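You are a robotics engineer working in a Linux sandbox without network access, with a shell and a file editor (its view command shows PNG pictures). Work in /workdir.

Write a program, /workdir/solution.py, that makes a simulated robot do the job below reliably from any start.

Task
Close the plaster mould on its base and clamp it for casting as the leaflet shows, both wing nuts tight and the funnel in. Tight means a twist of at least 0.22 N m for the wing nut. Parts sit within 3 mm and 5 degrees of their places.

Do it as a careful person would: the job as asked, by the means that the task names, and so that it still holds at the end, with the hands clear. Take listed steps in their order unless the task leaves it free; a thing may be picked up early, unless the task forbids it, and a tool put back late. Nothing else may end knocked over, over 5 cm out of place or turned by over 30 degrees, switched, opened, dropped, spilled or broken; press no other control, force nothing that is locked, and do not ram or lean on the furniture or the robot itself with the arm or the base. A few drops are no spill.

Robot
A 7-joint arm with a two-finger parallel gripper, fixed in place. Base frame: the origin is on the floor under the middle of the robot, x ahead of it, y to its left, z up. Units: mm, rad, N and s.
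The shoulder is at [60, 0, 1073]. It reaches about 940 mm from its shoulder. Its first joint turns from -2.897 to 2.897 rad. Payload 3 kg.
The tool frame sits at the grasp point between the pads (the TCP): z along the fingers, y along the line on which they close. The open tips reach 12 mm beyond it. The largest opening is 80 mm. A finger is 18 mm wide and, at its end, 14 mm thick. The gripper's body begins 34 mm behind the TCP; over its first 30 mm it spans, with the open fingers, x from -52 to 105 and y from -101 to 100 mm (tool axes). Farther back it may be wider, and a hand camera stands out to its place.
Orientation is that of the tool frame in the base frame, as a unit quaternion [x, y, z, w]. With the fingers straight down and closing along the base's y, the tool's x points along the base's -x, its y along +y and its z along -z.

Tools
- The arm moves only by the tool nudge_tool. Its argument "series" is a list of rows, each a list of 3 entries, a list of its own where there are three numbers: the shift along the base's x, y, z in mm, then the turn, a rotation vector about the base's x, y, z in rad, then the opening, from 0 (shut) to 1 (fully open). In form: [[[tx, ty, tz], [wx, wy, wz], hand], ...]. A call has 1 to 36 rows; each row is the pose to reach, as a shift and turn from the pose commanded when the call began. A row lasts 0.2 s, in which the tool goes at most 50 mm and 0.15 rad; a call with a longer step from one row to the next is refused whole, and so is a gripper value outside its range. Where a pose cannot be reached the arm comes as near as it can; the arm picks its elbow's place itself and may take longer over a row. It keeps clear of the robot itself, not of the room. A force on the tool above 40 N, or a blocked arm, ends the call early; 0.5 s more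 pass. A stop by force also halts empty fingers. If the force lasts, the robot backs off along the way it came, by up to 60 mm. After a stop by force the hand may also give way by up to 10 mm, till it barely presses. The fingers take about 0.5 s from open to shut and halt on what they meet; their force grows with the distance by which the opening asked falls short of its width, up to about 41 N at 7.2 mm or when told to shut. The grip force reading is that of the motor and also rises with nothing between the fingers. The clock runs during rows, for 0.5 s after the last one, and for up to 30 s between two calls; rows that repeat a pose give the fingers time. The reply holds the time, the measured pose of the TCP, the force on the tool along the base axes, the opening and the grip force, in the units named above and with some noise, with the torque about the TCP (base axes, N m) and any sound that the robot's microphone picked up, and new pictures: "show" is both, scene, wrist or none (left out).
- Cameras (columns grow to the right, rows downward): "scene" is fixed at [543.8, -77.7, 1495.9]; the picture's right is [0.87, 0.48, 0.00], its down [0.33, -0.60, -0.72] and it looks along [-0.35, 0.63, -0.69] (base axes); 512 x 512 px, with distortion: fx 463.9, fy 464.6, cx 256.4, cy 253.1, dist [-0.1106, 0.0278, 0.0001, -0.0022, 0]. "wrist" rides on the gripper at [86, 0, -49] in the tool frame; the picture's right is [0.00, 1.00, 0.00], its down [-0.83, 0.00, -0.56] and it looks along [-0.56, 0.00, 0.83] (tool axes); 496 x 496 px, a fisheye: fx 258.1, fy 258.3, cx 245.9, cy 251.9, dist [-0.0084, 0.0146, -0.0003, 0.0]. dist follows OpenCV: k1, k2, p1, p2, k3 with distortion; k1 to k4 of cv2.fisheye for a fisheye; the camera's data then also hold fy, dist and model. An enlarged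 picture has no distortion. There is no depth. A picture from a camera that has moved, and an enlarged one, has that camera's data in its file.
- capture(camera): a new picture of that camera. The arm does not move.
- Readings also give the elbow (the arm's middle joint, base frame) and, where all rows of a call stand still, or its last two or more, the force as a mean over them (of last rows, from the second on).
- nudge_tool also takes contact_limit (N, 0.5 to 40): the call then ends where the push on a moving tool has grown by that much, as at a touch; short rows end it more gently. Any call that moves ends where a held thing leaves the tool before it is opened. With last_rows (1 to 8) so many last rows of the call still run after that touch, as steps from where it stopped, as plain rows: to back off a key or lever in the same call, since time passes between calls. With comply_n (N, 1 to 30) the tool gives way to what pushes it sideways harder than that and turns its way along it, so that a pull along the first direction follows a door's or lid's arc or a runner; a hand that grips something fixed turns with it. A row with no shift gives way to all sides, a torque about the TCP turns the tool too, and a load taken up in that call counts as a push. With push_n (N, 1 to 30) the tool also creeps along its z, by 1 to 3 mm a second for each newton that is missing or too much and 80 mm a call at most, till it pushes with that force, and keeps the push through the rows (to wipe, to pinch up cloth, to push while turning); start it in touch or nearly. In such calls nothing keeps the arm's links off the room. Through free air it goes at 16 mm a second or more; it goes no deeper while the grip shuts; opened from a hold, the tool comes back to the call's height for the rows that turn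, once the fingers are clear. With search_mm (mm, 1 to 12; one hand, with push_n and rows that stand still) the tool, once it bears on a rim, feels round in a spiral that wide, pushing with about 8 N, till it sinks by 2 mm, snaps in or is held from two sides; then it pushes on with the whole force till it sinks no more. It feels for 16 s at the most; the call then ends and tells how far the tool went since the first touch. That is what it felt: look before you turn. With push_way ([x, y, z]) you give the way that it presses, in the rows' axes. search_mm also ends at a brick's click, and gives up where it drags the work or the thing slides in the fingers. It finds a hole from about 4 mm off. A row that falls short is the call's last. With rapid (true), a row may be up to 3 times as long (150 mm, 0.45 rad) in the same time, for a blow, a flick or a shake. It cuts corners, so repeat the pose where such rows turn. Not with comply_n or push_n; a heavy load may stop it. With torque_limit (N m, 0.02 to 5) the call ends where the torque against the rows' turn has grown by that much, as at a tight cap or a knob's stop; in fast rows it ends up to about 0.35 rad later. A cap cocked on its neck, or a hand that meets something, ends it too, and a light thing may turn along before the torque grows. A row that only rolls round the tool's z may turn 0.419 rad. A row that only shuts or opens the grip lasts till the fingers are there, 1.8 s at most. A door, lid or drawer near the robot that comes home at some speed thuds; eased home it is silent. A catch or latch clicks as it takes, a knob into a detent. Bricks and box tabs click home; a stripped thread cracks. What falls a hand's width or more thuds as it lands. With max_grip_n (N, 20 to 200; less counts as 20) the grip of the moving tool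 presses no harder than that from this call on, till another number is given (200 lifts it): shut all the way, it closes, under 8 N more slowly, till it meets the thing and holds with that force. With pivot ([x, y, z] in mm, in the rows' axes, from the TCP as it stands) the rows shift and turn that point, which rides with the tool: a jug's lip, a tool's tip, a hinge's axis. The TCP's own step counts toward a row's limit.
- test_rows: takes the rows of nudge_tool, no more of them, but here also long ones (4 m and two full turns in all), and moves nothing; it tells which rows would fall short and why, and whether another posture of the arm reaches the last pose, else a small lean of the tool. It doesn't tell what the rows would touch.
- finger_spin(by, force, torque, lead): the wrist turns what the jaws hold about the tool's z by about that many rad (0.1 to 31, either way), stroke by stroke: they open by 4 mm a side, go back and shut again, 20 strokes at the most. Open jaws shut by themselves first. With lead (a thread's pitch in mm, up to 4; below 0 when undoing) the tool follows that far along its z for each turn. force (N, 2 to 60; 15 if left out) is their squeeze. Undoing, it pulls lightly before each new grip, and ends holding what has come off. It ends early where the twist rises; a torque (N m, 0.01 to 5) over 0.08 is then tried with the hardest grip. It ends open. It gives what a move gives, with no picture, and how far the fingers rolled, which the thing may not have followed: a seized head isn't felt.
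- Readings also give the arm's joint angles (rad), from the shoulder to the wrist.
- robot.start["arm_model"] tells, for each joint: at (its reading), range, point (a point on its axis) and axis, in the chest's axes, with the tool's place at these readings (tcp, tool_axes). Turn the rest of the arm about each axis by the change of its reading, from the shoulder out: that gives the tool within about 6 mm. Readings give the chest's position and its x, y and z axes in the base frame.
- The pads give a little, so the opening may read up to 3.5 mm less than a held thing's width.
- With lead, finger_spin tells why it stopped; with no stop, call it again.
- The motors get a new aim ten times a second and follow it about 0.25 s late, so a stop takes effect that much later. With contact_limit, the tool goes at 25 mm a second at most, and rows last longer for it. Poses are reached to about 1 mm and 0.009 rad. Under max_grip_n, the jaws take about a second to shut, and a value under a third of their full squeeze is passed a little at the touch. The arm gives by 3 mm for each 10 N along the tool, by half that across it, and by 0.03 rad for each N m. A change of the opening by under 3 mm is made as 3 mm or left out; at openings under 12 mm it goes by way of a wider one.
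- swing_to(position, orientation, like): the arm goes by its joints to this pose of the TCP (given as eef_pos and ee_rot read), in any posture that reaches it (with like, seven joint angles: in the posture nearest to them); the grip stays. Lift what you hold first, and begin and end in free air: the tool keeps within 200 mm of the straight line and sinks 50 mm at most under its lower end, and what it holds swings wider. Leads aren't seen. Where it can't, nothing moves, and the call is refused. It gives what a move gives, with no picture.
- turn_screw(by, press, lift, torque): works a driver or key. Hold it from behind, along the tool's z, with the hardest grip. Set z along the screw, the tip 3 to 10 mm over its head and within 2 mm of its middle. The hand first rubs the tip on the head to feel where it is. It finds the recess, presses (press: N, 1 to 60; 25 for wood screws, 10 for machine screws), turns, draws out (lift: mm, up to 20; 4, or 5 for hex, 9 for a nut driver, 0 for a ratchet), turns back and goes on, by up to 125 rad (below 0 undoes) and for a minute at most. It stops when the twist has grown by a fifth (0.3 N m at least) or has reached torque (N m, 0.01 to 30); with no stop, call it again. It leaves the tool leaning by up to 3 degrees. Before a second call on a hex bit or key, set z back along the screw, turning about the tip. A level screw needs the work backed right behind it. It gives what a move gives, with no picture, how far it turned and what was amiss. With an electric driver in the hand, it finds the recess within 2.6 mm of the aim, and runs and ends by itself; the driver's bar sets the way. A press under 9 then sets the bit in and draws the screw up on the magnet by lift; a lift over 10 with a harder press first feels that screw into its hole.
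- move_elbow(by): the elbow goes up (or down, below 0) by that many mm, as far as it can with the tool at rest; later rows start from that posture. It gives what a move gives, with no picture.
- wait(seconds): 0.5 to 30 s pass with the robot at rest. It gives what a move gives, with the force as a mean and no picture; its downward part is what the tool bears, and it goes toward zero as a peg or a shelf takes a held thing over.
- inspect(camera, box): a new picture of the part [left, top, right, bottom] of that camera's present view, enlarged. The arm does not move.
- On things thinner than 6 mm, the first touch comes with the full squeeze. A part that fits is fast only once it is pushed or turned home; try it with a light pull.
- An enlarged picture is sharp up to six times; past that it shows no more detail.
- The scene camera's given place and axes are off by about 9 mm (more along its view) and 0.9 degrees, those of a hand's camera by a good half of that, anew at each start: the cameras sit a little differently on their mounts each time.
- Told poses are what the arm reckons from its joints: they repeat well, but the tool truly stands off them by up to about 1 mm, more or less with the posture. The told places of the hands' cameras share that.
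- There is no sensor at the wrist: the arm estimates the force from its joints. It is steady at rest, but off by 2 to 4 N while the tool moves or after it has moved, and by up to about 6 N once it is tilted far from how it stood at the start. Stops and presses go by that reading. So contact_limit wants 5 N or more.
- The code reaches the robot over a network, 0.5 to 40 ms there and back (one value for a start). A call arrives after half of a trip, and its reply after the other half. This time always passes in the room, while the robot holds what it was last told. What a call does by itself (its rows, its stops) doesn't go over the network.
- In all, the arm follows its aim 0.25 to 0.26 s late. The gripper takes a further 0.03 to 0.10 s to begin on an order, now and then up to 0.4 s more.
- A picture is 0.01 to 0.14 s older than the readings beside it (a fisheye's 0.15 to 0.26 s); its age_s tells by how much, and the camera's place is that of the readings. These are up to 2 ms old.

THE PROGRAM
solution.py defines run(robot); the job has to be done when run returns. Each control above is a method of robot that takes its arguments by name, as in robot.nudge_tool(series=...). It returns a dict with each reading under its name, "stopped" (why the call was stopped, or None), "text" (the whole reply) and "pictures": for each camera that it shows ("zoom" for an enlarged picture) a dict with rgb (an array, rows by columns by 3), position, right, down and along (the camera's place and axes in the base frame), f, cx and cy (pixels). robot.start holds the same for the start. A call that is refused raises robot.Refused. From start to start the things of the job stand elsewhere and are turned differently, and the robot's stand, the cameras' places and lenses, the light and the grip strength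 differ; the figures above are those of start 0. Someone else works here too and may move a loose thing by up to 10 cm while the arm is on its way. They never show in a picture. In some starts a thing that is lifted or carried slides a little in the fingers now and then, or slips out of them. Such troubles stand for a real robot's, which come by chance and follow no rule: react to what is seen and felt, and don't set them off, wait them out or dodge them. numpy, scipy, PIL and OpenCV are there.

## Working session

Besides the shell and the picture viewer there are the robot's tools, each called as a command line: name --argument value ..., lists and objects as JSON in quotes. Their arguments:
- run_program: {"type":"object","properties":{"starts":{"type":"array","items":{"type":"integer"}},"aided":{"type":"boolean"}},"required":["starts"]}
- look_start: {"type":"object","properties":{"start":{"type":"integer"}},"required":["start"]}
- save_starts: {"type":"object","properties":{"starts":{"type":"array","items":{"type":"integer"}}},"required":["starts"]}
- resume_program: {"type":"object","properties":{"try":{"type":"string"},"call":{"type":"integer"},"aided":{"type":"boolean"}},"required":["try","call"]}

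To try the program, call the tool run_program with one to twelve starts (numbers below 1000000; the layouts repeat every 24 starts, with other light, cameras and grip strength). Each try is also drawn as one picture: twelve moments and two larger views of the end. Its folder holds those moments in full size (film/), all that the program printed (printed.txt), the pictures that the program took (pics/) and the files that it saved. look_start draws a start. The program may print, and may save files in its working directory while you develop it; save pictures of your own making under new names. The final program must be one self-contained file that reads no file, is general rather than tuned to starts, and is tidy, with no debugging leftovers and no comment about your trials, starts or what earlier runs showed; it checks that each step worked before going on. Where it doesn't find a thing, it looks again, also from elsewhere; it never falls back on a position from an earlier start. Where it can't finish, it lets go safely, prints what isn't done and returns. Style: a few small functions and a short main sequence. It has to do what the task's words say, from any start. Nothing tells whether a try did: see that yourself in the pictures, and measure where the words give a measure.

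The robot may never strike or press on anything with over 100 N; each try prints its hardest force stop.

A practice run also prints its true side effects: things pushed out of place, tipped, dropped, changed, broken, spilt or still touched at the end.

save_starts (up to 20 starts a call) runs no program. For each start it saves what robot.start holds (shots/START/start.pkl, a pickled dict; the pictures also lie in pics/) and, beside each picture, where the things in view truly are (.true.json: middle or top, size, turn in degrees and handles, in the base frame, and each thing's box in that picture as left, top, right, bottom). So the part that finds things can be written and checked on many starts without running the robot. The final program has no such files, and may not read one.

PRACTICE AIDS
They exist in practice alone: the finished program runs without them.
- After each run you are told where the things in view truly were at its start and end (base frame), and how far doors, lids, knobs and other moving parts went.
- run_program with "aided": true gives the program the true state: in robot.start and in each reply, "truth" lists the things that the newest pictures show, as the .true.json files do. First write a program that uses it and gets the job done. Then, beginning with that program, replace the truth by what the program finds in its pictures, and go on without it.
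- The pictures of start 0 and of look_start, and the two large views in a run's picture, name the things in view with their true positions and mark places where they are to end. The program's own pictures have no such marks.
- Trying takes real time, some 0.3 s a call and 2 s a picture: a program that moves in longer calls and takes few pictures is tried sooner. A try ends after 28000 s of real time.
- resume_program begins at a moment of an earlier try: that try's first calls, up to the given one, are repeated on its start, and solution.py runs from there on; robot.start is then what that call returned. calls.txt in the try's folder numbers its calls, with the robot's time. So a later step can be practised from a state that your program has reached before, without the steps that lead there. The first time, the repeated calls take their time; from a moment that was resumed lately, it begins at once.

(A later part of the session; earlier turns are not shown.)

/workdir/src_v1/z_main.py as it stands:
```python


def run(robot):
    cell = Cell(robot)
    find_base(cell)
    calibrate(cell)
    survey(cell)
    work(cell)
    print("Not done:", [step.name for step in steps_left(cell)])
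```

```bash
cd /workdir && cat src/e_cell.py src/z_main.py
```

```text
# ---------------------------------------------------------------- what is where

SURE, CERTAIN = 0.45, 0.62
CLOSE = 3, 3, 1, 0.003, 0.003, 0.06
ROUGH = 8, 8, 8, 0.01, 0.01, 0.08
LOOSE = 4, 4, 4, 0.15, 0.15, 0.15


class Thing:
    """A part that has been found. Its place is its pose on its carrier, or on the table if there is none."""

    def __init__(self, kind, where):
        self.kind, self.carrier, self.place, self.step = kind, None, where, None

    @property
    def pose(self):
        return self.carrier.pose @ self.place if self.carrier else self.place

    @property
    def middle(self):
        return apply(self.pose, self.kind.shape.middle)

    @property
    def upright(self):
        return tilt(self.pose) < 6 * DEG

    def put(self, where, carrier=None):
        self.carrier, self.place = carrier, inv(carrier.pose) @ where if carrier else where

    @contextmanager
    def supposed_at(self, where):
        before = self.carrier, self.place
        self.put(where)
        yield
        self.carrier, self.place = before

    def corners(self, margin=0):
        low, high = self.kind.shape.low - margin, self.kind.shape.high + margin
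        return apply(self.pose, [np.where([i & 1, i & 2, i & 4], high, low) for i in range(8)])


class Cell:
    """The arm, its camera and the things round it."""

    def __init__(self, robot):
        self.robot, self.arm, self.lens = robot, Arm(robot), robot.start["pictures"]["wrist"]
        self.mount = self.told_mount = inv(self.arm.pose) @ told_pose(self.lens)
        self.things, self.base, self.white, self.last_seen = [], None, None, None

    def all(self, kind):
        return [thing for thing in self.things if thing.kind is kind]

    def loose(self):
        return [thing for thing in self.things if thing.kind.grips and not thing.step]

    def held(self):
        return [thing for thing in self.things if thing.carrier is self.arm]

    def bodies(self, *skipped):
        return [(thing.kind.shape, thing.pose) for thing in self.things if thing not in skipped]

    def lose(self, thing):
        """Forgets where the thing is, so that it will be looked for."""
        self.last_seen = thing.middle
        self.things.remove(thing)

    def look(self, points=None):
        """A picture from the hand; enlarged to the points, if they are given."""
        if points is None:
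            picture = self.robot.capture(camera="wrist")["pictures"]["wrist"]
        else:
            pixels = np.clip(project(self.lens, apply(inv(self.arm.pose @ self.mount), points)), 60, 440)
            middle, size = (pixels.max(0) + pixels.min(0)) / 2, np.clip(np.ptp(pixels, axis=0).max() / 2 + 12, 42, 130)
            middle = np.clip(middle, size + 20, 476 - size)
            picture = self.robot.inspect(camera="wrist", box=[int(n) for n in (*middle - size, *middle + size)])
            picture = picture["pictures"]["zoom"]
        tool = told_pose(picture) @ inv(self.told_mount)
        tool[:3, 3] = self.arm.pose[:3, 3]
        self.arm.pose = tool
        self.white = colour_cast(picture) if self.base is None else self.white
        return View(picture, tool @ self.mount, self.white, tool, self.arm.width)

    def seeing(self, views, *skipped):
        for view in views:
            view.blockers = view.hand + self.bodies(*skipped)
        return views

    def best_fit(self, views, kind, guesses, spread=LEVEL, skipped=(), count=8):
        """The best pose, with its score, that the first guesses lead to; none may lie inside another thing."""
        core = kind.shape.core[kind.shape.core[:, 2] > 0] if kind is funnel else kind.shape.core

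        def free(T):
            return all(np.mean(shape.depth(apply(inv(where) @ T, core)) > 1.5) < 0.04 for shape, where in self.bodies(*skipped))

        fits = [refine(self.seeing(views, *skipped), kind, T, spread) for T in islice(filter(free, guesses), count)]
        return max((f for f in fits if free(f[0])), key=lambda f: f[1], default=(None, 0))

    def spot(self, views, kind, centre, reach, spread=LEVEL, skipped=(), least=SURE):
        """The pose of a part of this kind that stands near the centre, or None."""
        found, score = self.best_fit(views, kind, search(views, kind, centre, reach), spread, skipped)
        return found if score > least else None

    def measure(self, views, thing, spread=CLOSE):
        """Corrects the pose of an upright thing that has hardly moved; tells whether the pictures bear it out."""
        found, score = refine(self.seeing(views, thing), thing.kind, righted(thing.pose), spread, (7, 5, 3, 2, 1.2, 0.8))
        if score > SURE:
            thing.put(found, thing.carrier)
        return score > SURE

    def room(self, tool, opening, skipped=(), load=()):
        """The least gap between the hand, with its load, and anything else."""
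        hand = [(PALM, tool), (CAMERA, tool)] + [(shape, tool @ held) for shape, held in load]
        above_table = min(lowest(*part) for part in hand) - TABLE
        hand.append((fingers(round(opening)), pose(z=5) @ tool))
        return min([above_table] + [gap(*part, *body) for part in hand for body in self.bodies(*skipped)])

    def travel(self, target):
        """Goes across to the target with the hand not far from upright, rising as far as it takes to leave room."""
        arm, held = self.arm, self.held()
        load, opening = [(thing.kind.shape, thing.place) for thing in held], max(arm.width, arm.opening)
        height, step = (arm.aim[2, 3], 30) if held else (max(arm.aim[2, 3], target[2, 3]), 40)
        stations, poses = [arm.aim, righted(arm.aim, 25 * DEG, -1), righted(target, 25 * DEG, -1), target], [arm.aim]
        if apart(arm.aim, target)[1] < 20:
            stations = [arm.aim, target]

        def lifted(T):
            return arm.within_reach(pose(z=height - T[2, 3]) @ T)

        for T in (T for leg in zip(stations, stations[1:]) for T in arm.path(*leg, step - 8)):
            while height < TABLE + 380 and self.room(lifted(T), opening, held, load) < 12:
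                height += 15
            for corner in lifted(poses[-1]), lifted(T):
                if max(apart(poses[-1], corner)) > 0.01:
                    poses += arm.path(poses[-1], corner, step, 0.14)
        if not arm.follow(poses[1:] + arm.path(poses[-1], target, step) + [target]):
            raise Trouble(f"the arm did not get through ({arm.stop})")


# ---------------------------------------------------------------- finding things

STOCK = (leaflet, 1), (bar, 1), (rest, 1), (half, 2), (yoke, 2), (collar, 1), (plug, 1), (funnel, 1), (nut, 2)
LOOKOUTS = [tool_at((x, y, z), towards * DEG) for x, y, z, towards in (
    (0, -30, 300, -90), (-250, -40, 280, -90), (250, -40, 280, -90), (-150, 70, 290, 180), (150, 70, 290, 0),
    (-200, 60, 240, -90), (200, 60, 240, -90), (0, 40, 260, 0), (-200, -90, 220, 0), (200, -90, 220, 180))]


def level_pose(point, towards, z=TABLE + SLAB):
    return pose(point[0], point[1], z, rz=towards)


def views_from(cell, lookouts, points=None):
    for lookout in lookouts:
        if cell.arm.strain(lookout) < np.inf:
            cell.travel(lookout)
            yield cell.look(points)


def find_base(cell):
    """Looks for the base in the scene picture and from above; its y axis is to point away from the robot."""
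    arm, scene = cell.arm, cell.robot.start["pictures"]["scene"]

    def facing(T):
        return level_pose(T[:, 3], heading(T) + np.pi * (T[:2, 1] @ (T[:2, 3] - arm.shoulder[:2]) < 0))

    cell.things, cell.base, scene = [], None, View(scene, told_pose(scene), colour_cast(scene))
    guess = cell.spot([scene], base, level_pose(arm.shoulder, 0), (900, 900), ROUGH, least=0.2)
    around = [level_pose(arm.shoulder, turn * DEG) @ pose(y=560) for turn in (-45, -90, 0, -135)]
    arm.rise(max(0, TABLE + 310 - arm.pose[2, 3]))
    for centre in around if guess is None else [facing(guess)] + around:
        cell.travel(centre @ LOOKOUTS[0])
        found = cell.spot([cell.look()], base, centre, (280, 250), ROUGH)
        if found is not None:
            cell.base = Thing(base, facing(found))
            cell.things.append(cell.base)
            return
    raise Trouble("the base was not found")


def calibrate(cell):
    """Finds how the camera sits on the hand, from the finger pads and from the base seen from four sides."""
    cell.arm.jaws(40)
    pad_view, pad_shape = cell.look(apply(cell.arm.pose, [[0, -34, 3], [0, 34, 3]])), pads(40)
    pad_view.blockers, cell.arm.opening = [], 20
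    views = list(views_from(cell, [cell.base.pose @ tool_at((0, 0, 60), towards * DEG, pitch * DEG) @ pose(50, 0, -165)
                                   for towards, pitch in ((-150, 10), (-90, -20), (0, 15), (80, 0))], cell.base.corners()))
    x, _ = fit([(pad_view, pad_shape, lambda x: inv(pose(*x) @ cell.mount))], [5] * 3, (12, 8, 5, 3, 2, 1))
    mount, slab = pose(*x) @ cell.mount, cell.base.pose
    spread = [2, 2, 2, 0.01, 0.01, 0.01, 6, 6, 2, 0.02, 0.01] + [0.4, 0.4, 0.4, 0.001, 0.001, 0.001] * len(views)
    for reaches in (14, 10, 7, 5, 3, 2, 1.2), (2, 1.2, 0.8, 0.6):
        links = [(pad_view, pad_shape, lambda x: inv(mount @ pose(*x[:6])) @ pose(*mount[:3, 3] * x[10]))]
        for i, view in enumerate(views):
            view.camera = view.tool @ mount
            links.append((view, BASE, lambda x, tool=view.tool, i=11 + 6 * i: inv(
                tool @ pose(*x[i:i + 6]) @ mount @ pose(*x[:6])) @ slab @ pose(*x[6:9], rz=x[9])))
        x, support = fit(links, spread, reaches)
        mount, slab = mount @ pose(*x[:6]), slab @ pose(*x[6:9], rz=x[9])
    if support < SURE:
        raise Trouble("the pictures of the base do not agree")
    cell.mount = mount
    cell.base.put(slab)


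def survey(cell):
    """Looks from more and more places for the things as they are set out, on the table and on the rest."""
    views, table = [], cell.base.pose @ pose(z=-SLAB)
    for view in views_from(cell, [cell.base.pose @ lookout for lookout in LOOKOUTS]):
        views.append(view)
        for kind, count in STOCK if len(views) >= 3 else ():
            if kind in (nut, funnel):
                grounds = [(holder.pose @ pose(z=30), (80, 16), LEVEL, [holder]) for holder in cell.all(rest)]
            else:
                grounds = [(table @ pose(y=320), (130, 100), LEVEL, (), 0.35) if kind is leaflet else (table, (420, 260))]
            for ground in grounds * (count - len(cell.all(kind))):
                found = cell.spot(views, kind, *ground)
                if found is not None:
                    cell.things.append(Thing(kind, found))
        if len(cell.things) > sum(count for _, count in STOCK):
            break
    cell.last_seen = table[:3, 3]


def vantages(cell, point, heights):
    """Three poses of the hand from which the camera sees the point from different sides, as freely as may be."""
    arm, ring, options = cell.arm, point + 12 * np.array([X, -X, Y, -Y]), []
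    for towards in np.arange(0, 360, 30) * DEG:
        poses = [arm.within_reach(tool_at(point, towards) @ pose(15, 0, -height)) for height in heights]
        for T in [T for T in poses if arm.strain(T) < np.inf and cell.room(T, 60) > 15][:1]:
            eye = (T @ cell.mount)[:3, 3]
            hidden = [shape.hides(apply(inv(where), eye), apply(inv(where), ring)) for shape, where in cell.bodies()]
            options.append((np.any(hidden, axis=0).mean(), towards, T))
    chosen = []
    for _ in range(3):
        chosen += sorted(options, key=lambda o: o[0] + sum(max(0, np.cos(o[1] - c[1])) for c in chosen))[:1]
    return sorted((T for *_, T in chosen), key=arm.twist)


def fit_anyhow(cell, views, kind, centre, reach):
    """Poses and scores, the best first, for a part within reach of the centre that may have come to lie in any way."""
    grounds = [nudged(centre, (0, 0, z - centre[2, 3])) for z in TABLE + np.array([0, SLAB, SLAB + 105])
               if abs(z - centre[2, 3]) < reach[2] + kind.shape.radius]
    ways = [None] + ([pose(rx=np.pi / 2), pose(rx=np.pi)] if kind.colour is WHITE else [])
    sources = [(search(views, kind, ground, reach[:2], way), 5) for ground in grounds for way in ways]
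    sources.append(([cell.base.pose @ step.place for step in STEPS if step.kind is kind], 2))
    if kind.colour is not WHITE:
        sources.append((tumble(views, kind, centre, reach, cell.things), 30))
    fits = [cell.best_fit(views, kind, guesses, LOOSE, count=count) for guesses, count in sources]
    return sorted((f for f in fits if f[1]), key=lambda f: -f[1])


def suspects(cell, views, kind, centre, reach):
    """Up to three different poses that far pictures suggest for a part: by its colour, or by its edges if it is white."""
    chosen = []
    for T in ((T for T, _ in fit_anyhow(cell, views, kind, centre, reach)) if kind.colour is WHITE
              else tumble(views, kind, centre, reach, cell.things)):
        if len(chosen) < 3 and all(norm(Thing(kind, T).middle - other.middle) > 35 for other in chosen):
            chosen.append(Thing(kind, T))
    return chosen


def seek(cell, kind):
    """Finds a part that has got away: first round where it was last seen, then on the whole table."""
    near, towards = np.append(cell.last_seen[:2], TABLE + 10), heading(cell.base.pose)
    cell.arm.opening = 70
    for point, reach, lookouts in ((near, (160, 160, 100), vantages(cell, near, (250, 300))),
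                                   (cell.base.middle, (420, 240, 100), [cell.base.pose @ T for T in LOOKOUTS[:7]])):
        for thing in suspects(cell, list(views_from(cell, lookouts)), kind, level_pose(point, towards, TABLE + 90), reach):
            views = list(views_from(cell, vantages(cell, thing.middle, (120, 170, 220, 280)), thing.corners(12)))
            fits = fit_anyhow(cell, views, kind, pose(*thing.middle), [15 + kind.shape.radius / 2] * 3) if views else []
            for found in [found for found, score in fits if score > CERTAIN][:1]:
                flipped = kind in (bar, collar) and tilt(found) > np.pi / 2
                return cell.things.append(Thing(kind, found @ pose(z=kind.shape.high[2], rx=np.pi) if flipped else found))
    raise Trouble(f"the {kind.name} is not found")


def take_stock(cell):
    find_base(cell)
    calibrate(cell)
    survey(cell)
    return True


def stand_clear(cell):
    free_hand(cell)
    cell.arm.rise(max(0, TABLE + 300 - cell.arm.pose[2, 3]))
    return True


def persist(action, cell, troubles):
    """Repeats an action till it tells that it is done, or has met with so many troubles."""
    for _ in range(70):
        try:
            if action(cell):
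                return True
        except (Trouble, cell.robot.Refused) as trouble:
            print(f"Trouble: {trouble}.")
            troubles -= 1
            if not troubles:
                break
    return False


def run(robot):
    cell = Cell(robot)
    if persist(take_stock, cell, 3):
        persist(advance, cell, 12)
    persist(stand_clear, cell, 3)
    left = [step.name for step in steps_left(cell)]
    print("Not done: " + ", ".join(left) if left else "The mould is closed and clamped, and the funnel is in.")
```

```bash
cd /workdir && cat src/f_steps.py
```

```text
# ---------------------------------------------------------------- choosing grips

def ease(cell, tool, opening, skipped):
    """Up to 10 for a pose of the hand that has room, on its way in too, and that the arm reaches; else minus infinity."""
    strain, room = cell.arm.strain(tool), 10
    for back in 0, 20, 42:
        if strain < np.inf and room > 2:
            room = min(room, cell.room(tool @ pose(z=back / tool[2, 2]), opening, skipped))
    return room - strain if room > 2 and tool[2, 2] < -0.3 else -np.inf


def any_grips(thing):
    return thing.kind.grips + thing.kind.rough_grips if thing.upright else pinches(thing.kind, thing.pose)


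def can_take(cell, thing, *skipped):
    return any(ease(cell, thing.pose @ grip.tool @ pose(rx=grip.lean), grip.opening, (thing, *skipped)) > -np.inf
               for grip in any_grips(thing))


def boxed_in(cell, thing, goal):
    """The loose things that the hand could no longer take if this one were at the goal."""
    with thing.supposed_at(goal):
        return [other for other in cell.loose() if other is not thing and norm(other.middle - thing.middle) < 280
                and not can_take(cell, other) and can_take(cell, other, thing)]


def choose_grip(cell, thing, grips, goals, beside=(), accept=None):
    """The merit, the grip and the goal that leave the hand most room, where it takes the thing and where it lets go."""
    known, best = {}, (-np.inf, None, None)

    def merit(tool, opening):
        key = (tool.round(2) + 0.0).tobytes(), opening
        if key not in known:
            known[key] = ease(cell, tool, opening, (thing, *beside))
        return known[key]

    for grip in sorted(grips, key=lambda grip: grip.cost):
        if 20 - grip.cost <= best[0]:
            break
        here = merit(thing.pose @ grip.tool @ pose(rx=grip.lean), grip.opening) - grip.cost
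        for goal in goals:
            if here + 10 > best[0]:
                total = here + merit(goal @ grip.tool, grip.width + 7)
                if total > best[0] and (accept is None or accept(grip, goal)):
                    best = total, grip, goal
    return best


def plan(cell, thing):
    """The best way to take the thing straight to the next place for its kind; a nut needs the wrist wound back."""
    kind = thing.kind
    step = next(step for step in steps_left(cell) if step.kind is kind)
    alike = [0] if kind is half else [0, 180] if kind in (yoke, bar) else ROUND
    direct = kind.grips if thing.upright else pinches(kind, thing.pose) if kind is funnel else []
    return choose_grip(cell, thing, direct, [cell.base.pose @ step.place @ pose(rz=turn * DEG) for turn in alike],
                       [other for other in cell.all(half) if other.step and kind is half],
                       lambda grip, goal: kind is not nut or cell.arm.twist(goal @ grip.tool) > 150 * DEG)


def free_spots(cell, thing, way):
    """For some roomy spots of the bare table, the nearest first: the thing's poses there, lying this way, at all headings."""
    table, shape = righted(cell.base.pose) @ pose(z=-SLAB), thing.kind.shape
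    others = np.vstack([apply(where, other.skin)[:, :2] for other, where in cell.bodies(thing)])
    spots, chosen = [], []
    for x, y in product(range(-320, 321, 20), range(-120, 141, 20)):
        spot = apply(table, (x, y, 0))[:2]
        room = norm(others - spot, axis=1).min() - norm((shape.high - shape.low)[:2]) / 2
        if abs(x) > 100 and room > 6 and 380 < norm(spot - cell.arm.shoulder[:2]) < 760:
            spots.append((norm(spot - thing.middle[:2]) - 4 * min(room, 50), x, y))
    for _, x, y in sorted(spots):
        if len(chosen) < 6 and all(np.hypot(x - a, y - b) > 70 for a, b in chosen):
            chosen.append((x, y))
    return [[table @ pose(x, y, rz=turn * DEG) @ stood(shape, way) for turn in range(0, 360, 30)] for x, y in chosen]


# ---------------------------------------------------------------- taking and setting

IN_HAND = 2.5, 0.6, 2.5, 0.015, 0.06, 0.006
ASKEW = 4, 3, 4, 0.15, 0.15, 0.15
SETTLED = 2, 2, 2, 0.03, 0.03, 0.05
EMPTY = 2


def sight(cell, thing, reach, spread=CLOSE):
    """The pose at which a new picture shows the thing, within this reach of where it was; or None."""
    kind, before, view = thing.kind, thing.pose, cell.look(thing.corners() if reach < 30 else None)
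    guesses = [before, *islice(search([view], kind, before, (reach, reach)), 30 if thing.upright else 0)]
    found, score = cell.best_fit([view], kind, guesses, spread, [t for t in cell.things if thing in (t, t.carrier)])
    if score < CERTAIN:
        return sight(cell, thing, 130, LEVEL) if reach < 30 and thing.upright else None
    return found @ pose(rz=np.pi) if apart(found, before)[1] > 90 and kind is not half else found


def locate(cell, thing):
    """Looks twice at a loose thing; tells whether it lies still, about where it was."""
    before, first, second = thing.pose, sight(cell, thing, 15), sight(cell, thing, 15)
    if second is None:
        cell.lose(thing)
        raise Trouble(f"the {thing.kind.name} is not where it was")
    thing.put(second)
    return first is not None and apart(first, second)[0] < 2 and np.less(apart(second, before), (8, 10)).all()


def clearance(thing, tool):
    """The step back along the tool that brings the fingertips over the thing."""
    return pose(z=(apply(thing.pose, thing.kind.shape.skin)[:, 2].max() + 19 - tool[2, 3]) / tool[2, 2])


def pick_up(cell, thing, grip):
    """Takes the thing; tells False, and leaves it, if it is no longer where it was."""
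    arm, name, hold = cell.arm, thing.kind.name, grip.tool @ pose(rx=grip.lean)
    arm.opening, back = grip.opening, clearance(thing, thing.pose @ hold)
    cell.travel(arm.within_reach(pose(z=28) @ thing.pose @ hold @ back))
    if not locate(cell, thing):
        return False
    arm.go(thing.pose @ hold @ back)
    if arm.go(thing.pose @ hold, 4, contact_limit=8):
        arm.jaws(0)
        if -3 < arm.width - grip.width < 3 + 30 * abs(grip.lean) or not thing.upright and arm.width > 5:
            thing.carrier, thing.place = arm, inv(grip.tool)
            if arm.rise(32 if thing.kind is funnel else 20, 5, contact_limit=15):
                return True
            thing.put(thing.pose)
        arm.jaws(grip.opening)
    arm.move(arm.within_reach(arm.aim @ back), 10)
    cell.lose(thing)
    raise Trouble(f"the {name} was not taken up")


def measure_grasp(cell, views, thing):
    """Corrects where the thing sits in the fingers, also if it has slid or swung; tells whether it is seen there."""
    best = 0, None
    for spread, slide, swing in product((IN_HAND, ASKEW), (0, 9, 18), (0, 0.2, -0.2)):
        guess = pose(z=slide, ry=swing) @ thing.place
        x, support = fit([(view, thing.kind.shape, lambda x: inv(cell.mount) @ pose(*x) @ guess)
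                          for view in cell.seeing(views, thing)], spread, (8, 5, 3, 2, 1.2, 0.8))
        best = max(best, (support - 0.06 * (spread is ASKEW), pose(*x) @ guess), key=lambda fitted: fitted[0])
        if best[0] > 0.75:
            break
    seen = best[0] > SURE and cell.arm.width > EMPTY
    thing.place = best[1] if seen else thing.place
    return seen


def lower(arm, tool, press):
    """Presses the load down at this pose of the tool; tells whether it got there."""
    arm.go(pose(z=-2 - 0.3 * press) @ tool, 2.5, contact_limit=press)
    return arm.pose[2, 3] - tool[2, 3] < 2 and arm.width > EMPTY


def let_go(cell, thing, play, carrier=None):
    """Opens the fingers and draws them back over the thing."""
    arm = cell.arm
    arm.move(arm.pose)
    thing.put(thing.pose, carrier)
    arm.jaws(min(80, arm.width + play))
    back = arm.within_reach(arm.aim @ clearance(thing, arm.pose))
    arm.move(back, 6)
    arm.rise(26, 14)


def put_down(cell, thing, goal):
    """Sets the held thing on the table; one that may have rocked or rolled is then looked for."""
    cell.travel(pose(z=18) @ goal @ inv(thing.place))
    seen = measure_grasp(cell, [cell.look(), cell.look(thing.corners())], thing)
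    lower(cell.arm, pose(z=-6) @ goal @ inv(thing.place), 10)
    let_go(cell, thing, 14)
    thing.put(pose(*thing.pose[:2, 3] - goal[:2, 3]) @ goal)
    if not seen or tilt(goal) > 2 * DEG:
        cell.lose(thing)


def free_hand(cell):
    """Puts down what the hand still holds; what has slipped out of it is to be looked for."""
    arm = cell.arm
    for thing in cell.held():
        arm.jaws(0)
        if arm.width < EMPTY:
            cell.lose(thing)
            arm.rise(30)
        else:
            arm.rise(40, 5, contact_limit=15)
            goals = [goal for way in (righted(thing.pose), thing.pose) for spot in free_spots(cell, thing, way)[:3] for goal in spot]
            put_down(cell, thing, max(goals, key=lambda goal: round(ease(cell, goal @ inv(thing.place), arm.width + 14, [thing]), -1)))


def fetch(cell, thing):
    """Moves a loose thing to a free spot from which the work can go on, as near upright as the hand can set it.

    Tells whether there was a way. One that still lies there is laid so that the hand can lean sideways to turn it.
    """
    kind, where, verdicts = thing.kind, thing.pose, {}

    def leads_on(grip, goal):
        if tilt(goal) > (kind.rocks + 1) * DEG:
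            rising = goal[:2, 0 if tilt(goal) > 150 * DEG else 2]
            return abs(unit(rising) @ unit(goal[:2, 3] - cell.arm.shoulder[:2])) < 0.45
        if goal.tobytes() not in verdicts:
            upright = pose(z=TABLE - lowest(kind.shape, righted(goal))) @ righted(goal)
            with thing.supposed_at(upright):
                verdicts[goal.tobytes()] = plan(cell, thing)[0] > 10 and not boxed_in(cell, thing, upright)
        return verdicts[goal.tobytes()]

    if thing.upright:
        ways = [righted(where)]
    elif tilt(where) > 150 * DEG:
        ways = [where @ pose(ry=90 * DEG), where @ pose(ry=80 * DEG), where]
    else:
        ways = [righted(where, share * kind.rocks * DEG) for share in (0, 0.5, 1) if kind.rocks] + [where]
    grips_here = [grip for grip in any_grips(thing)
                  if ease(cell, where @ grip.tool @ pose(rx=grip.lean), grip.opening, [thing]) > -np.inf]
    for goals in (goals for way in ways for goals in free_spots(cell, thing, way)):
        _, grip, goal = choose_grip(cell, thing, grips_here, goals, accept=leads_on)
        if grip:
            if pick_up(cell, thing, grip):
                put_down(cell, thing, goal)
            return True
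    return False


def make_handy(cell, thing):
    """Fetches a thing that cannot go straight to its place, or else a neighbour that is in the hand's way."""
    if fetch(cell, thing):
        return
    neighbours = [other for other in cell.loose() if other is not thing and norm(other.middle - thing.middle) < 220]
    neighbours.sort(key=lambda other: (not can_take(cell, thing, other), norm(other.middle - thing.middle)))
    if not any(fetch(cell, other) for other in neighbours if other.kind is not funnel):
        cell.lose(thing)
        raise Trouble(f"there is no way to take the {thing.kind.name}")


# ---------------------------------------------------------------- the steps of the leaflet

def steps_left(cell):
    return [step for step in STEPS if not any(thing.step is step for thing in cell.things)]


def sits(cell, thing, step):
    """Whether the thing is in the step's place; a nut may be anywhere on the thread of its stud."""
    kind, off = thing.kind, inv(cell.base.pose @ step.place) @ thing.pose
    shift = apply(off, kind.shape.middle) - kind.shape.middle
    if kind is nut:
        return norm(shift[:2]) < 3 and -11 < shift[2] < 2.5 and tilt(off) < 9 * DEG
    turn = 0 if len(kind.turns) == 1 else wrapped(heading(off), 2 * np.pi if kind is half else np.pi)
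    return norm(shift) < 2.3 and max(tilt(off), abs(turn)) < 3.5 * DEG


def track_base(cell, views):
    """Measures the base anew, and looks for it round about if it has moved."""
    if not cell.measure(views, cell.base):
        found = sight(cell, cell.base, 130, LEVEL)
        cell.base.put(cell.base.pose if found is None else found)
        raise Trouble("the base is not seen where it was")


def seat(cell, thing, step, place):
    """Holds the thing near its place, measures both and presses it home; a half slides the last bit sideways, round the plug."""
    arm, taken = cell.arm, thing.place
    for _ in range(3):
        cell.travel(cell.base.pose @ step.hover @ place @ inv(thing.place))
        target = apply(cell.base.pose @ place @ inv(thing.pose), thing.corners())
        views = [cell.look(), cell.look(np.vstack([thing.corners(), target]))]
        if not measure_grasp(cell, views, thing) or apart(thing.place, taken)[1] > 18:
            raise Trouble(f"the {thing.kind.name} does not sit well in the fingers")
        track_base(cell, views)
        tool = cell.base.pose @ place @ inv(thing.place)
        if step.kind is half:
            arm.go(pose(*cell.base.pose[:3, 1] * 8 * np.sign(step.hover[1, 3])) @ pose(z=2) @ tool)
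            arm.go(pose(z=1) @ tool, 1.5, contact_limit=6)
        else:
            arm.go(pose(z=step.hover[2, 3] - 7) @ tool)
        if lower(arm, tool, 6 if step.kind is nut else 12):
            return
        arm.rise(max(5, tool[2, 3] + step.hover[2, 3] - arm.aim[2, 3]), 5, contact_limit=15)
    raise Trouble(f"the {step.name} does not go down")


def start_thread(arm, thing):
    """Turns the held nut about its stud as far as the wrist allows, pressing lightly."""
    axis, angle = righted(thing.pose), arm.twist(arm.aim) + 95 * DEG
    arm.follow([axis @ pose(z=-1.6 * s, rz=-angle * s) @ inv(axis) @ arm.aim
                for s in np.linspace(0, 1, int(angle / 0.14) + 2)[1:]], torque_limit=0.3)
    thing.place = pose(z=-0.6) @ thing.place


def tighten(cell, thing):
    """Drives the wings round with the edges of the fingers till the twist stops them twice; False if the thread doesn't take."""
    arm, stops, lag = cell.arm, 0, 48 * DEG
    arm.opening = 26
    for stroke in range(24):
        fork = max((tool_at((0, 0, 19), towards) for towards in (0, np.pi)),
                   key=lambda T: (arm.strain(thing.pose @ T) < 2.5, arm.twist(thing.pose @ T)))
        cell.travel(pose(z=30) @ righted(thing.pose) @ fork)
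        if not cell.measure([cell.look(thing.corners())], thing, (1, 1, 2, 0.02, 0.02, 0.15)):
            cell.lose(thing)
            raise Trouble("the wing nut is not seen on its stud")
        if stops >= 2 and thing.place[2, 3] < BAR_TOP + 1.5:
            return True
        if stroke >= 7 and thing.place[2, 3] > NUT_START - 1.5:
            return False
        start = righted(thing.pose) @ fork
        if arm.go(start, 5, contact_limit=8):
            arm.move(arm.aim @ pose(rz=min(np.pi + lag, arm.twist(start) + 98 * DEG)), torque_limit=0.4)
            stops = stops + 1 if "torque" in arm.stop else 0
            turned = max(0, arm.twist(start) - arm.twist(arm.pose) - lag)
            thing.place = thing.place @ pose(z=-THREAD * turned / (2 * np.pi), rz=-turned)
            arm.move(arm.aim @ pose(rz=-0.25))
        arm.rise(30, 15)
    raise Trouble("the wing nut does not get tight")


def bring(cell, things, step):
    """Takes one of the things to the step's place, or does what has to come before that. What lies on the base goes first."""
    def urgency(planned):
        merit, grip, _, thing = planned
        on_base = (abs(apply(inv(cell.base.pose), thing.middle)) < BASE.high + [15, 15, 99]).all()
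        return on_base, step.kind is half and grip is None, merit

    _, grip, goal, thing = max(((*plan(cell, thing), thing) for thing in things), key=urgency)
    if grip is None:
        return make_handy(cell, thing)
    place = inv(cell.base.pose) @ goal
    if any(fetch(cell, other) for other in boxed_in(cell, thing, goal)) or not pick_up(cell, thing, grip):
        return
    seat(cell, thing, step, place)
    if step.kind is nut:
        start_thread(cell.arm, thing)
    let_go(cell, thing, 3.5 if step is STEPS[2] else 8, cell.base)
    views = [cell.look(), cell.look(thing.corners())]
    track_base(cell, views)
    if not (cell.measure(views, thing, SETTLED) and sits(cell, thing, step)):
        cell.lose(thing)
        raise Trouble(f"the {step.name} is not seen in its place")


def advance(cell):
    """Does the next thing that the job needs; tells whether all is done."""
    free_hand(cell)
    for kind, count in STOCK:
        while kind.grips and len(cell.all(kind)) < count:
            seek(cell, kind)
    step = steps_left(cell)[0]
    things = [thing for thing in cell.loose() if thing.kind is step.kind]
    for thing in (thing for thing in things if sits(cell, thing, step)):
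        thing.put(thing.pose, cell.base)
        if step.kind is not nut or all(tighten(cell, each) for each in [thing] + [n for n in cell.all(nut) if n.step]):
            thing.step = step
            return not steps_left(cell)
    bring(cell, things, step)
    return False
```

```bash
cd /workdir && cat devlog.py off.py t1.py t2.py x1.py mkres.py summ.py; ls runs | tail -15
```

```text
# ---- development only
import time as _time
class Logged:
    def __init__(s, robot):
        s._r = robot; s.start = robot.start; s.Refused = robot.Refused; s.log = [('start', {}, robot.start)]; s.states = {}
    def __getattr__(s, name):
        f = getattr(s._r, name)
        def g(**k):
            s.states[len(s.log) - 1 + _R[1]] = _state()
            r = f(**k); s.log.append((name, k, r))
            if r.get('stopped') and 'as was asked' not in r['stopped']: dbg('   stopped:', str(r['stopped'])[:70], 'F', r.get('ft_force'), 'Mz', r['moment'][2], r['eef_pos'])
            return r
        return g
    def save(s):
        import pickle
        out = []
        for n, k, r in s.log:
            r = dict(r)
            r['pictures'] = {c: {**p, 'rgb': None} for c, p in (r.get('pictures') or {}).items()}
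            out.append((n, k, r))
        pickle.dump(out, open('log.pkl', 'wb'))
        s.states[len(s.log) - 1 + _R[1]] = _state(); pickle.dump(s.states, open('states.pkl', 'wb'))
_C = [None]
_init = Cell.__init__
def _ini(s, robot): _init(s, robot); _C[0] = s
Cell.__init__ = _ini
def _state():
    c = _C[0]
    if c is None: return None
    return dict(things=[(t.kind.name, 'arm' if t.carrier is c.arm else 'base' if t.carrier else None, t.place.tolist(), {'step': t.step and t.step.name}) for t in c.things], last_seen=None if c.last_seen is None else c.last_seen.tolist(),
                mount=c.mount.tolist(), told_mount=c.told_mount.tolist(), white=None if c.white is None else c.white.tolist(), aim=c.arm.aim.tolist(), opening=float(c.arm.opening),
                lens={k: np.asarray(v).tolist() for k, v in c.lens.items() if k != 'rgb'}, shoulder=c.arm.shoulder.tolist())
def restore(robot, S):
    c = Cell.__new__(Cell); a = Arm.__new__(Arm); a.robot = c.robot = robot; c.arm = a
    a.note(robot.wait(seconds=0.5)); a.aim, a.opening, a.shoulder = np.array(S['aim']), S['opening'], np.array(S['shoulder'])
    c.lens, c.mount, c.told_mount, c.white = S['lens'], np.array(S['mount']), np.array(S['told_mount']), np.array(S['white'])
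    kinds = {k.name: k for k in globals().values() if isinstance(k, Kind)}
    c.things = [Thing(kinds[n], np.array(p)) for n, _, p, _ in S['things']]; c.base = c.things[0]
    for t, (_, car, _, more) in zip(c.things, S['things']): t.carrier = {'arm': a, 'base': c.base, None: None}[car]; t.step = next((x for x in STEPS if x.name == more['step']), None)
    c.last_seen = np.array(S.get('last_seen') or a.pose[:3, 3])
    _C[0] = c
    return c
_R = [None]; _lines = []; _shots = []
np.set_printoptions(precision=1, suppress=True, linewidth=160)
def dbg(*a):
    _lines.append(f'[{len(_R[0].log) - 1 + _R[1]}] ' + ' '.join(str(x) for x in a))
def rel(cell, T):
    D = inv(cell.base.pose) @ T if cell.base else T
    return f'{D[:3, 3]} yaw {heading(D) / DEG:.1f} tilt {tilt(D) / DEG:.1f}'
def _draw(view, items):
    im = view.data['rgb'].copy()
    for shape, T in items:
        Tc = inv(view.camera) @ T
        for u, v in view.pixels(apply(Tc, view.visible_edges(shape, Tc)[:, :3])):
            cv2.circle(im, (int(round(u * 16)), int(round(v * 16))), 13, (255, 0, 255), -1, cv2.LINE_AA, 4)
    return im
def shot(view, shape, T, label):
    im = _draw(view, [(shape, T)]); n = len(_R[0].log) - 1 + _R[1]
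    cv2.putText(im, f'{n} {label}', (4, 18), 0, .6, (255, 0, 0), 2)
    cv2.imwrite(f'dbg_{n:03d}_{len(_shots):03d}.jpg', im[..., ::-1]); _shots.append(n)
_refine, _fits = refine, []
def refine(*a, **k):
    r = _refine(*a, **k); _fits.append(r); return r
_bf, _measure, _quiet = Cell.best_fit, Cell.measure, [False]
def best_fit(s, views, kind, *a, **k):
    r = _bf(s, views, kind, *a, **k)
    if not _quiet[0]:
        dbg('fit', kind.name, len(views), f'{r[1]:.2f}', rel(s, r[0]) if r[0] is not None else '', 'LOW' if r[1] < CERTAIN else '')
        if r[0] is not None and len(views) < 3: shot(views[-1], kind.shape, r[0], f'{kind.name} {r[1]:.2f}')
    return r
_fa = fit_anyhow
def fit_anyhow(cell, views, kind, point, reach):
    _quiet[0] = True; _fits.clear(); t = _time.process_time(); R = _fa(cell, views, kind, point, reach); _quiet[0] = False; r = (R + [(None, 0)])[0]; reach = reach[0]
    rival = [f[1] for f in sorted(_fits, key=lambda f: -f[1]) if r[0] is not None and (norm(apply(f[0], kind.shape.middle) - apply(r[0], kind.shape.middle)) > 6 or f[0][:3, 2] @ r[0][:3, 2] < .95)]
    dbg('ANYHOW', kind.name, len(views), f'reach {reach:.0f} score {r[1]:.2f}', f'next {rival[0]:.2f}' if rival else '', rel(cell, r[0]) if r[0] is not None else '', f'{_time.process_time() - t:.0f}s', _truth(cell, kind, r[0]))
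    if r[0] is not None: shot(views[-1], kind.shape, r[0], f'any {kind.name} {r[1]:.2f}')
    return R
def _truth(cell, kind, T):
    for n, k, r in _R[0].log[::-1][:6]:
        c = [t for t in r.get('truth') or [] if kind.name.split()[-1] in t['name'] and 'rest' not in t['name']]
        if c and T is not None:
            m = apply(T, kind.shape.middle); t = min(c, key=lambda t: norm(t['centre'] - m)); return f"| true off {m - t['centre']} tilt {t['tilt']}"
    return ''
def measure(s, views, thing, *a, **k):
    _fits.clear(); before = thing.pose; r = _measure(s, views, thing, *a, **k); T, sc = _fits[-1]
    D = inv(before) @ T
    dbg('measure', thing.kind.name, 'held' if thing.carrier is s.arm else '', f'{sc:.2f}', 'by', D[:3, 3], turn_of(D) / DEG, rel(s, T) if thing is not s.base and thing.carrier is not s.arm else '', '' if r else 'FAILED')
    if thing is not s.base or sc < .6: shot(views[-1], thing.kind.shape, T, f'{thing.kind.name} {sc:.2f}')
    return r
Cell.best_fit, Cell.measure = best_fit, measure
_mg, _fit, _sup = measure_grasp, fit, []
def fit(*a, **k):
    r = _fit(*a, **k); _sup.append(r[1]); return r
def measure_grasp(cell, views, thing):
    P = thing.place; _sup.clear(); r = _mg(cell, views, thing); D = thing.place @ inv(P)
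    dbg('grasp', thing.kind.name, D[:3, 3], turn_of(D) / DEG, f'{max(_sup):.2f} w', cell.arm.width, '' if r else 'FAILED'); shot(views[-1], thing.kind.shape, thing.pose, 'grasp'); return r
_pu, _lo, _pd = pick_up, lower, put_down
def pick_up(cell, thing, g):
    A = thing.pose @ g.tool @ pose(rx=g.lean)
    dbg('PICK', thing.kind.name, f'cost {g.cost:.1f} lean {g.lean / DEG:.0f} w {g.width}', rel(cell, A @ DOWN), 'room %.0f' % cell.room(A, g.opening, [thing]), 'spare %.0f twist %.0f' % (cell.arm.posture(A)[0], cell.arm.twist(A) / DEG))
    return _pu(cell, thing, g)
def put_down(cell, thing, goal):
    A = goal @ inv(thing.place); dbg('PUT', thing.kind.name, rel(cell, goal), 'tool', rel(cell, A @ DOWN), 'room %.0f' % cell.room(A, cell.arm.width + 14, [thing])); return _pd(cell, thing, goal)
def lower(arm, tool, press):
    r = _lo(arm, tool, press); dbg('lower', r, arm.pose[:3, 3] - tool[:3, 3], _R[0].log[-1][2]['ft_force']); return r
# drops set off on purpose, to test the recovery: DROPS = {kind name: count}
DROPS, _follow, _rng = {}, Arm.follow, np.random.default_rng()
def follow(s, poses, **limits):
    held = _C[0].held() if _C[0] else []
    if held and not s.opening and len(poses) > 6 and not limits and DROPS.get(held[0].kind.name, 0) > 0 and _rng.random() < globals().get('CHANCE', 1):
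        DROPS[held[0].kind.name] -= 1; k = int(_rng.integers(1, min(len(poses) - 2, 33))); rows = poses[:k + 2]
        series = [[(T[:3, 3] - s.aim[:3, 3]).tolist(), turn_of(T @ inv(s.aim)).tolist(), 0.0 if i < k else min(1.0, (s.width + 16) / 80)] for i, T in enumerate(rows)]
        s.note(s.robot.nudge_tool(series=series)); s.aim = s.pose if s.stop else rows[-1]; _follow(s, [s.aim] * 3)
        dbg('DROP', held[0].kind.name, f'row {k} of {len(poses)}', rel(_C[0], held[0].pose), 'w', s.width); raise Trouble('the part slipped out of the fingers')
    r = _follow(s, poses, **limits)
    if 'short' in s.stop: dbg('   stopped: fell short', [l for l in _R[0].log[-1][2]['text'].split('\n') if 'reach' in l])
    return r
Arm.follow = follow
_print = print
def print(*a): _print(*a); dbg('PRINT', *a)
_run = run
def run(robot):
    import traceback, pickle
    robot = Logged(robot); _R[:] = [robot, globals().get('FROM', 0)]; t0 = _time.process_time()
    try: globals().get('trial', _run)(robot)
    except BaseException: _print(traceback.format_exc()[-90:]); dbg(traceback.format_exc())
    robot.save(); dbg(f'cpu {_time.process_time() - t0:.0f}')
    open('dbg.txt', 'w').write('\n'.join(_lines) + '\n')
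"""offline cell from a saved state"""
import pickle, types, sys
src = ''.join(open(f'/workdir/src/{f}').read() for f in sorted(__import__('os').listdir('/workdir/src')) if f.endswith('.py'))
exec(src)
np.set_printoptions(precision=1, suppress=True, linewidth=160)
def offline(run, call):
    S = pickle.load(open(f'/workdir/runs/{run}/states.pkl', 'rb'))[call]
    c = Cell.__new__(Cell); a = Arm.__new__(Arm); a.robot = c.robot = None; c.arm = a
    a.aim = a.pose = np.array(S['aim']); a.opening = a.width = S['opening']; a.shoulder = np.array(S['shoulder'])
    c.lens, c.mount, c.told_mount, c.white = S['lens'], np.array(S['mount']), np.array(S['told_mount']), np.array(S['white'])
    kinds = {k.name: k for k in globals().values() if isinstance(k, Kind)}
    c.things = [Thing(kinds[n], np.array(p)) for n, _, p, _ in S['things']]; c.base = c.things[0]
    for t, (_, car, _, more) in zip(c.things, S['things']): t.carrier = {'arm': a, 'base': c.base, None: None}[car]; t.step = next((x for x in STEPS if x.name == more['step']), None)
    return c
def rel(cell, T):
    D = inv(cell.base.pose) @ T
    return f'{D[:3, 3]} yaw {heading(D) / DEG:.1f} tilt {np.degrees(np.arccos(min(1, D[2, 2]))):.1f}'
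from off import *
import time, off
def fake_pick(cell, thing, g):
    A = thing.pose @ g.tool @ pose(rx=g.lean); print('   PICK', thing.kind.name, f'cost {g.cost:.1f} lean {g.lean/DEG:.0f} w {g.width}', rel(cell, A @ DOWN), 'room %.0f' % cell.room(A, g.opening, [thing])); thing.grip = g; return True
def fake_put(cell, thing, goal):
    print('   PUT', rel(cell, goal), 'tool', rel(cell, goal @ thing.grip.tool @ DOWN)); thing.put(pose(z=TABLE - lowest(thing.kind.shape, righted(goal))) @ righted(goal) if tilt(goal) < (thing.kind.rocks + 1) * DEG else goal)
class Done(Exception): pass
def fake_seat(cell, thing, step, place):
    thing.put(cell.base.pose @ (pose(z=-8) if step.kind is nut else np.eye(4)) @ place, cell.base); thing.step = step; raise Done
off.pick_up, off.put_down, off.seat = fake_pick, fake_put, fake_seat
def dry(c, quiet=False):
    for _ in range(30):
        if not steps_left(c): return True
        step = steps_left(c)[0]; t = time.time()
        try: bring(c, [t for t in c.loose() if t.kind is step.kind], step)
        except Done: pass
        except Trouble as e: print('   TROUBLE', e); return False
        if time.time() - t > 8: print('   took %.0f' % (time.time() - t))
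if __name__ == '__main__':
    for run in sys.argv[1:]:
        S = pickle.load(open(f'runs/{run}/states.pkl', 'rb')); call = min(k for k, s in S.items() if s and len(s['things']) == 13)
        print(run, call); dry(offline(run, call))
import t1
from off import *
c = offline('022_start9', 305); [t for t in c.loose() if t.kind is nut and t.upright][0].step = STEPS[7]; t1.dry(c)
def trial(robot):
    cell = restore(robot, STATE)
    persist(advance, cell, 6); persist(stand_clear, cell, 3); print([s.name for s in steps_left(cell)])
"""mkres.py RUN CALL body.py -> res.py (state after that call + body)"""
import sys, pickle
run, call, body = sys.argv[1], int(sys.argv[2]), sys.argv[3]
S = pickle.load(open(f'runs/{run}/states.pkl', 'rb'))[call]
open('res.py', 'w').write(f'from numpy import array\nFROM = {call}\nSTATE = {S!r}\n' + open(body).read())
"""summ.py NNN: brief of each try of a run_program call"""
import sys, glob, re
for d in sorted(glob.glob(f'/workdir/runs/{sys.argv[1]}_start*'), key=lambda d: int(d.split('start')[-1])):
    L = open(d + '/dbg.txt').read().split('\n'); print('==', d.split('/')[-1], L[-2])
    for l in L:
        odd = any(k in l for k in ('FAILED', 'NONE', 'PRINT', 'Error', 'Trouble')) or ('stopped' in l and 'torque' not in l)
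        m = re.match(r'\[\d+\] grasp .*?\[(.*?)\] \[(.*?)\] (\S+)', l)
        if m: odd = max(abs(float(v)) for v in m[1].split()) > 2.5 or max(abs(float(v)) for v in m[2].split()) > 2 or float(m[3]) < 0.72
        m = re.match(r'\[\d+\] PICK .* cost (\S+)', l)
        if m: odd = float(m[1]) >= 6
        m = re.match(r'\[\d+\] measure base  (\S+) by \[(.*?)\]', l)
        if m: odd = float(m[1]) < .55 or max(abs(float(v)) for v in m[2].split()) > 1.5
        if odd: print('  ', l[:150])
017_start9
018_start0
018_start1
018_start10
018_start3
018_start4
018_start5
018_start6
018_start7
018_start8
018_start9
019_start9
020_start9
021_start9
022_start9
```

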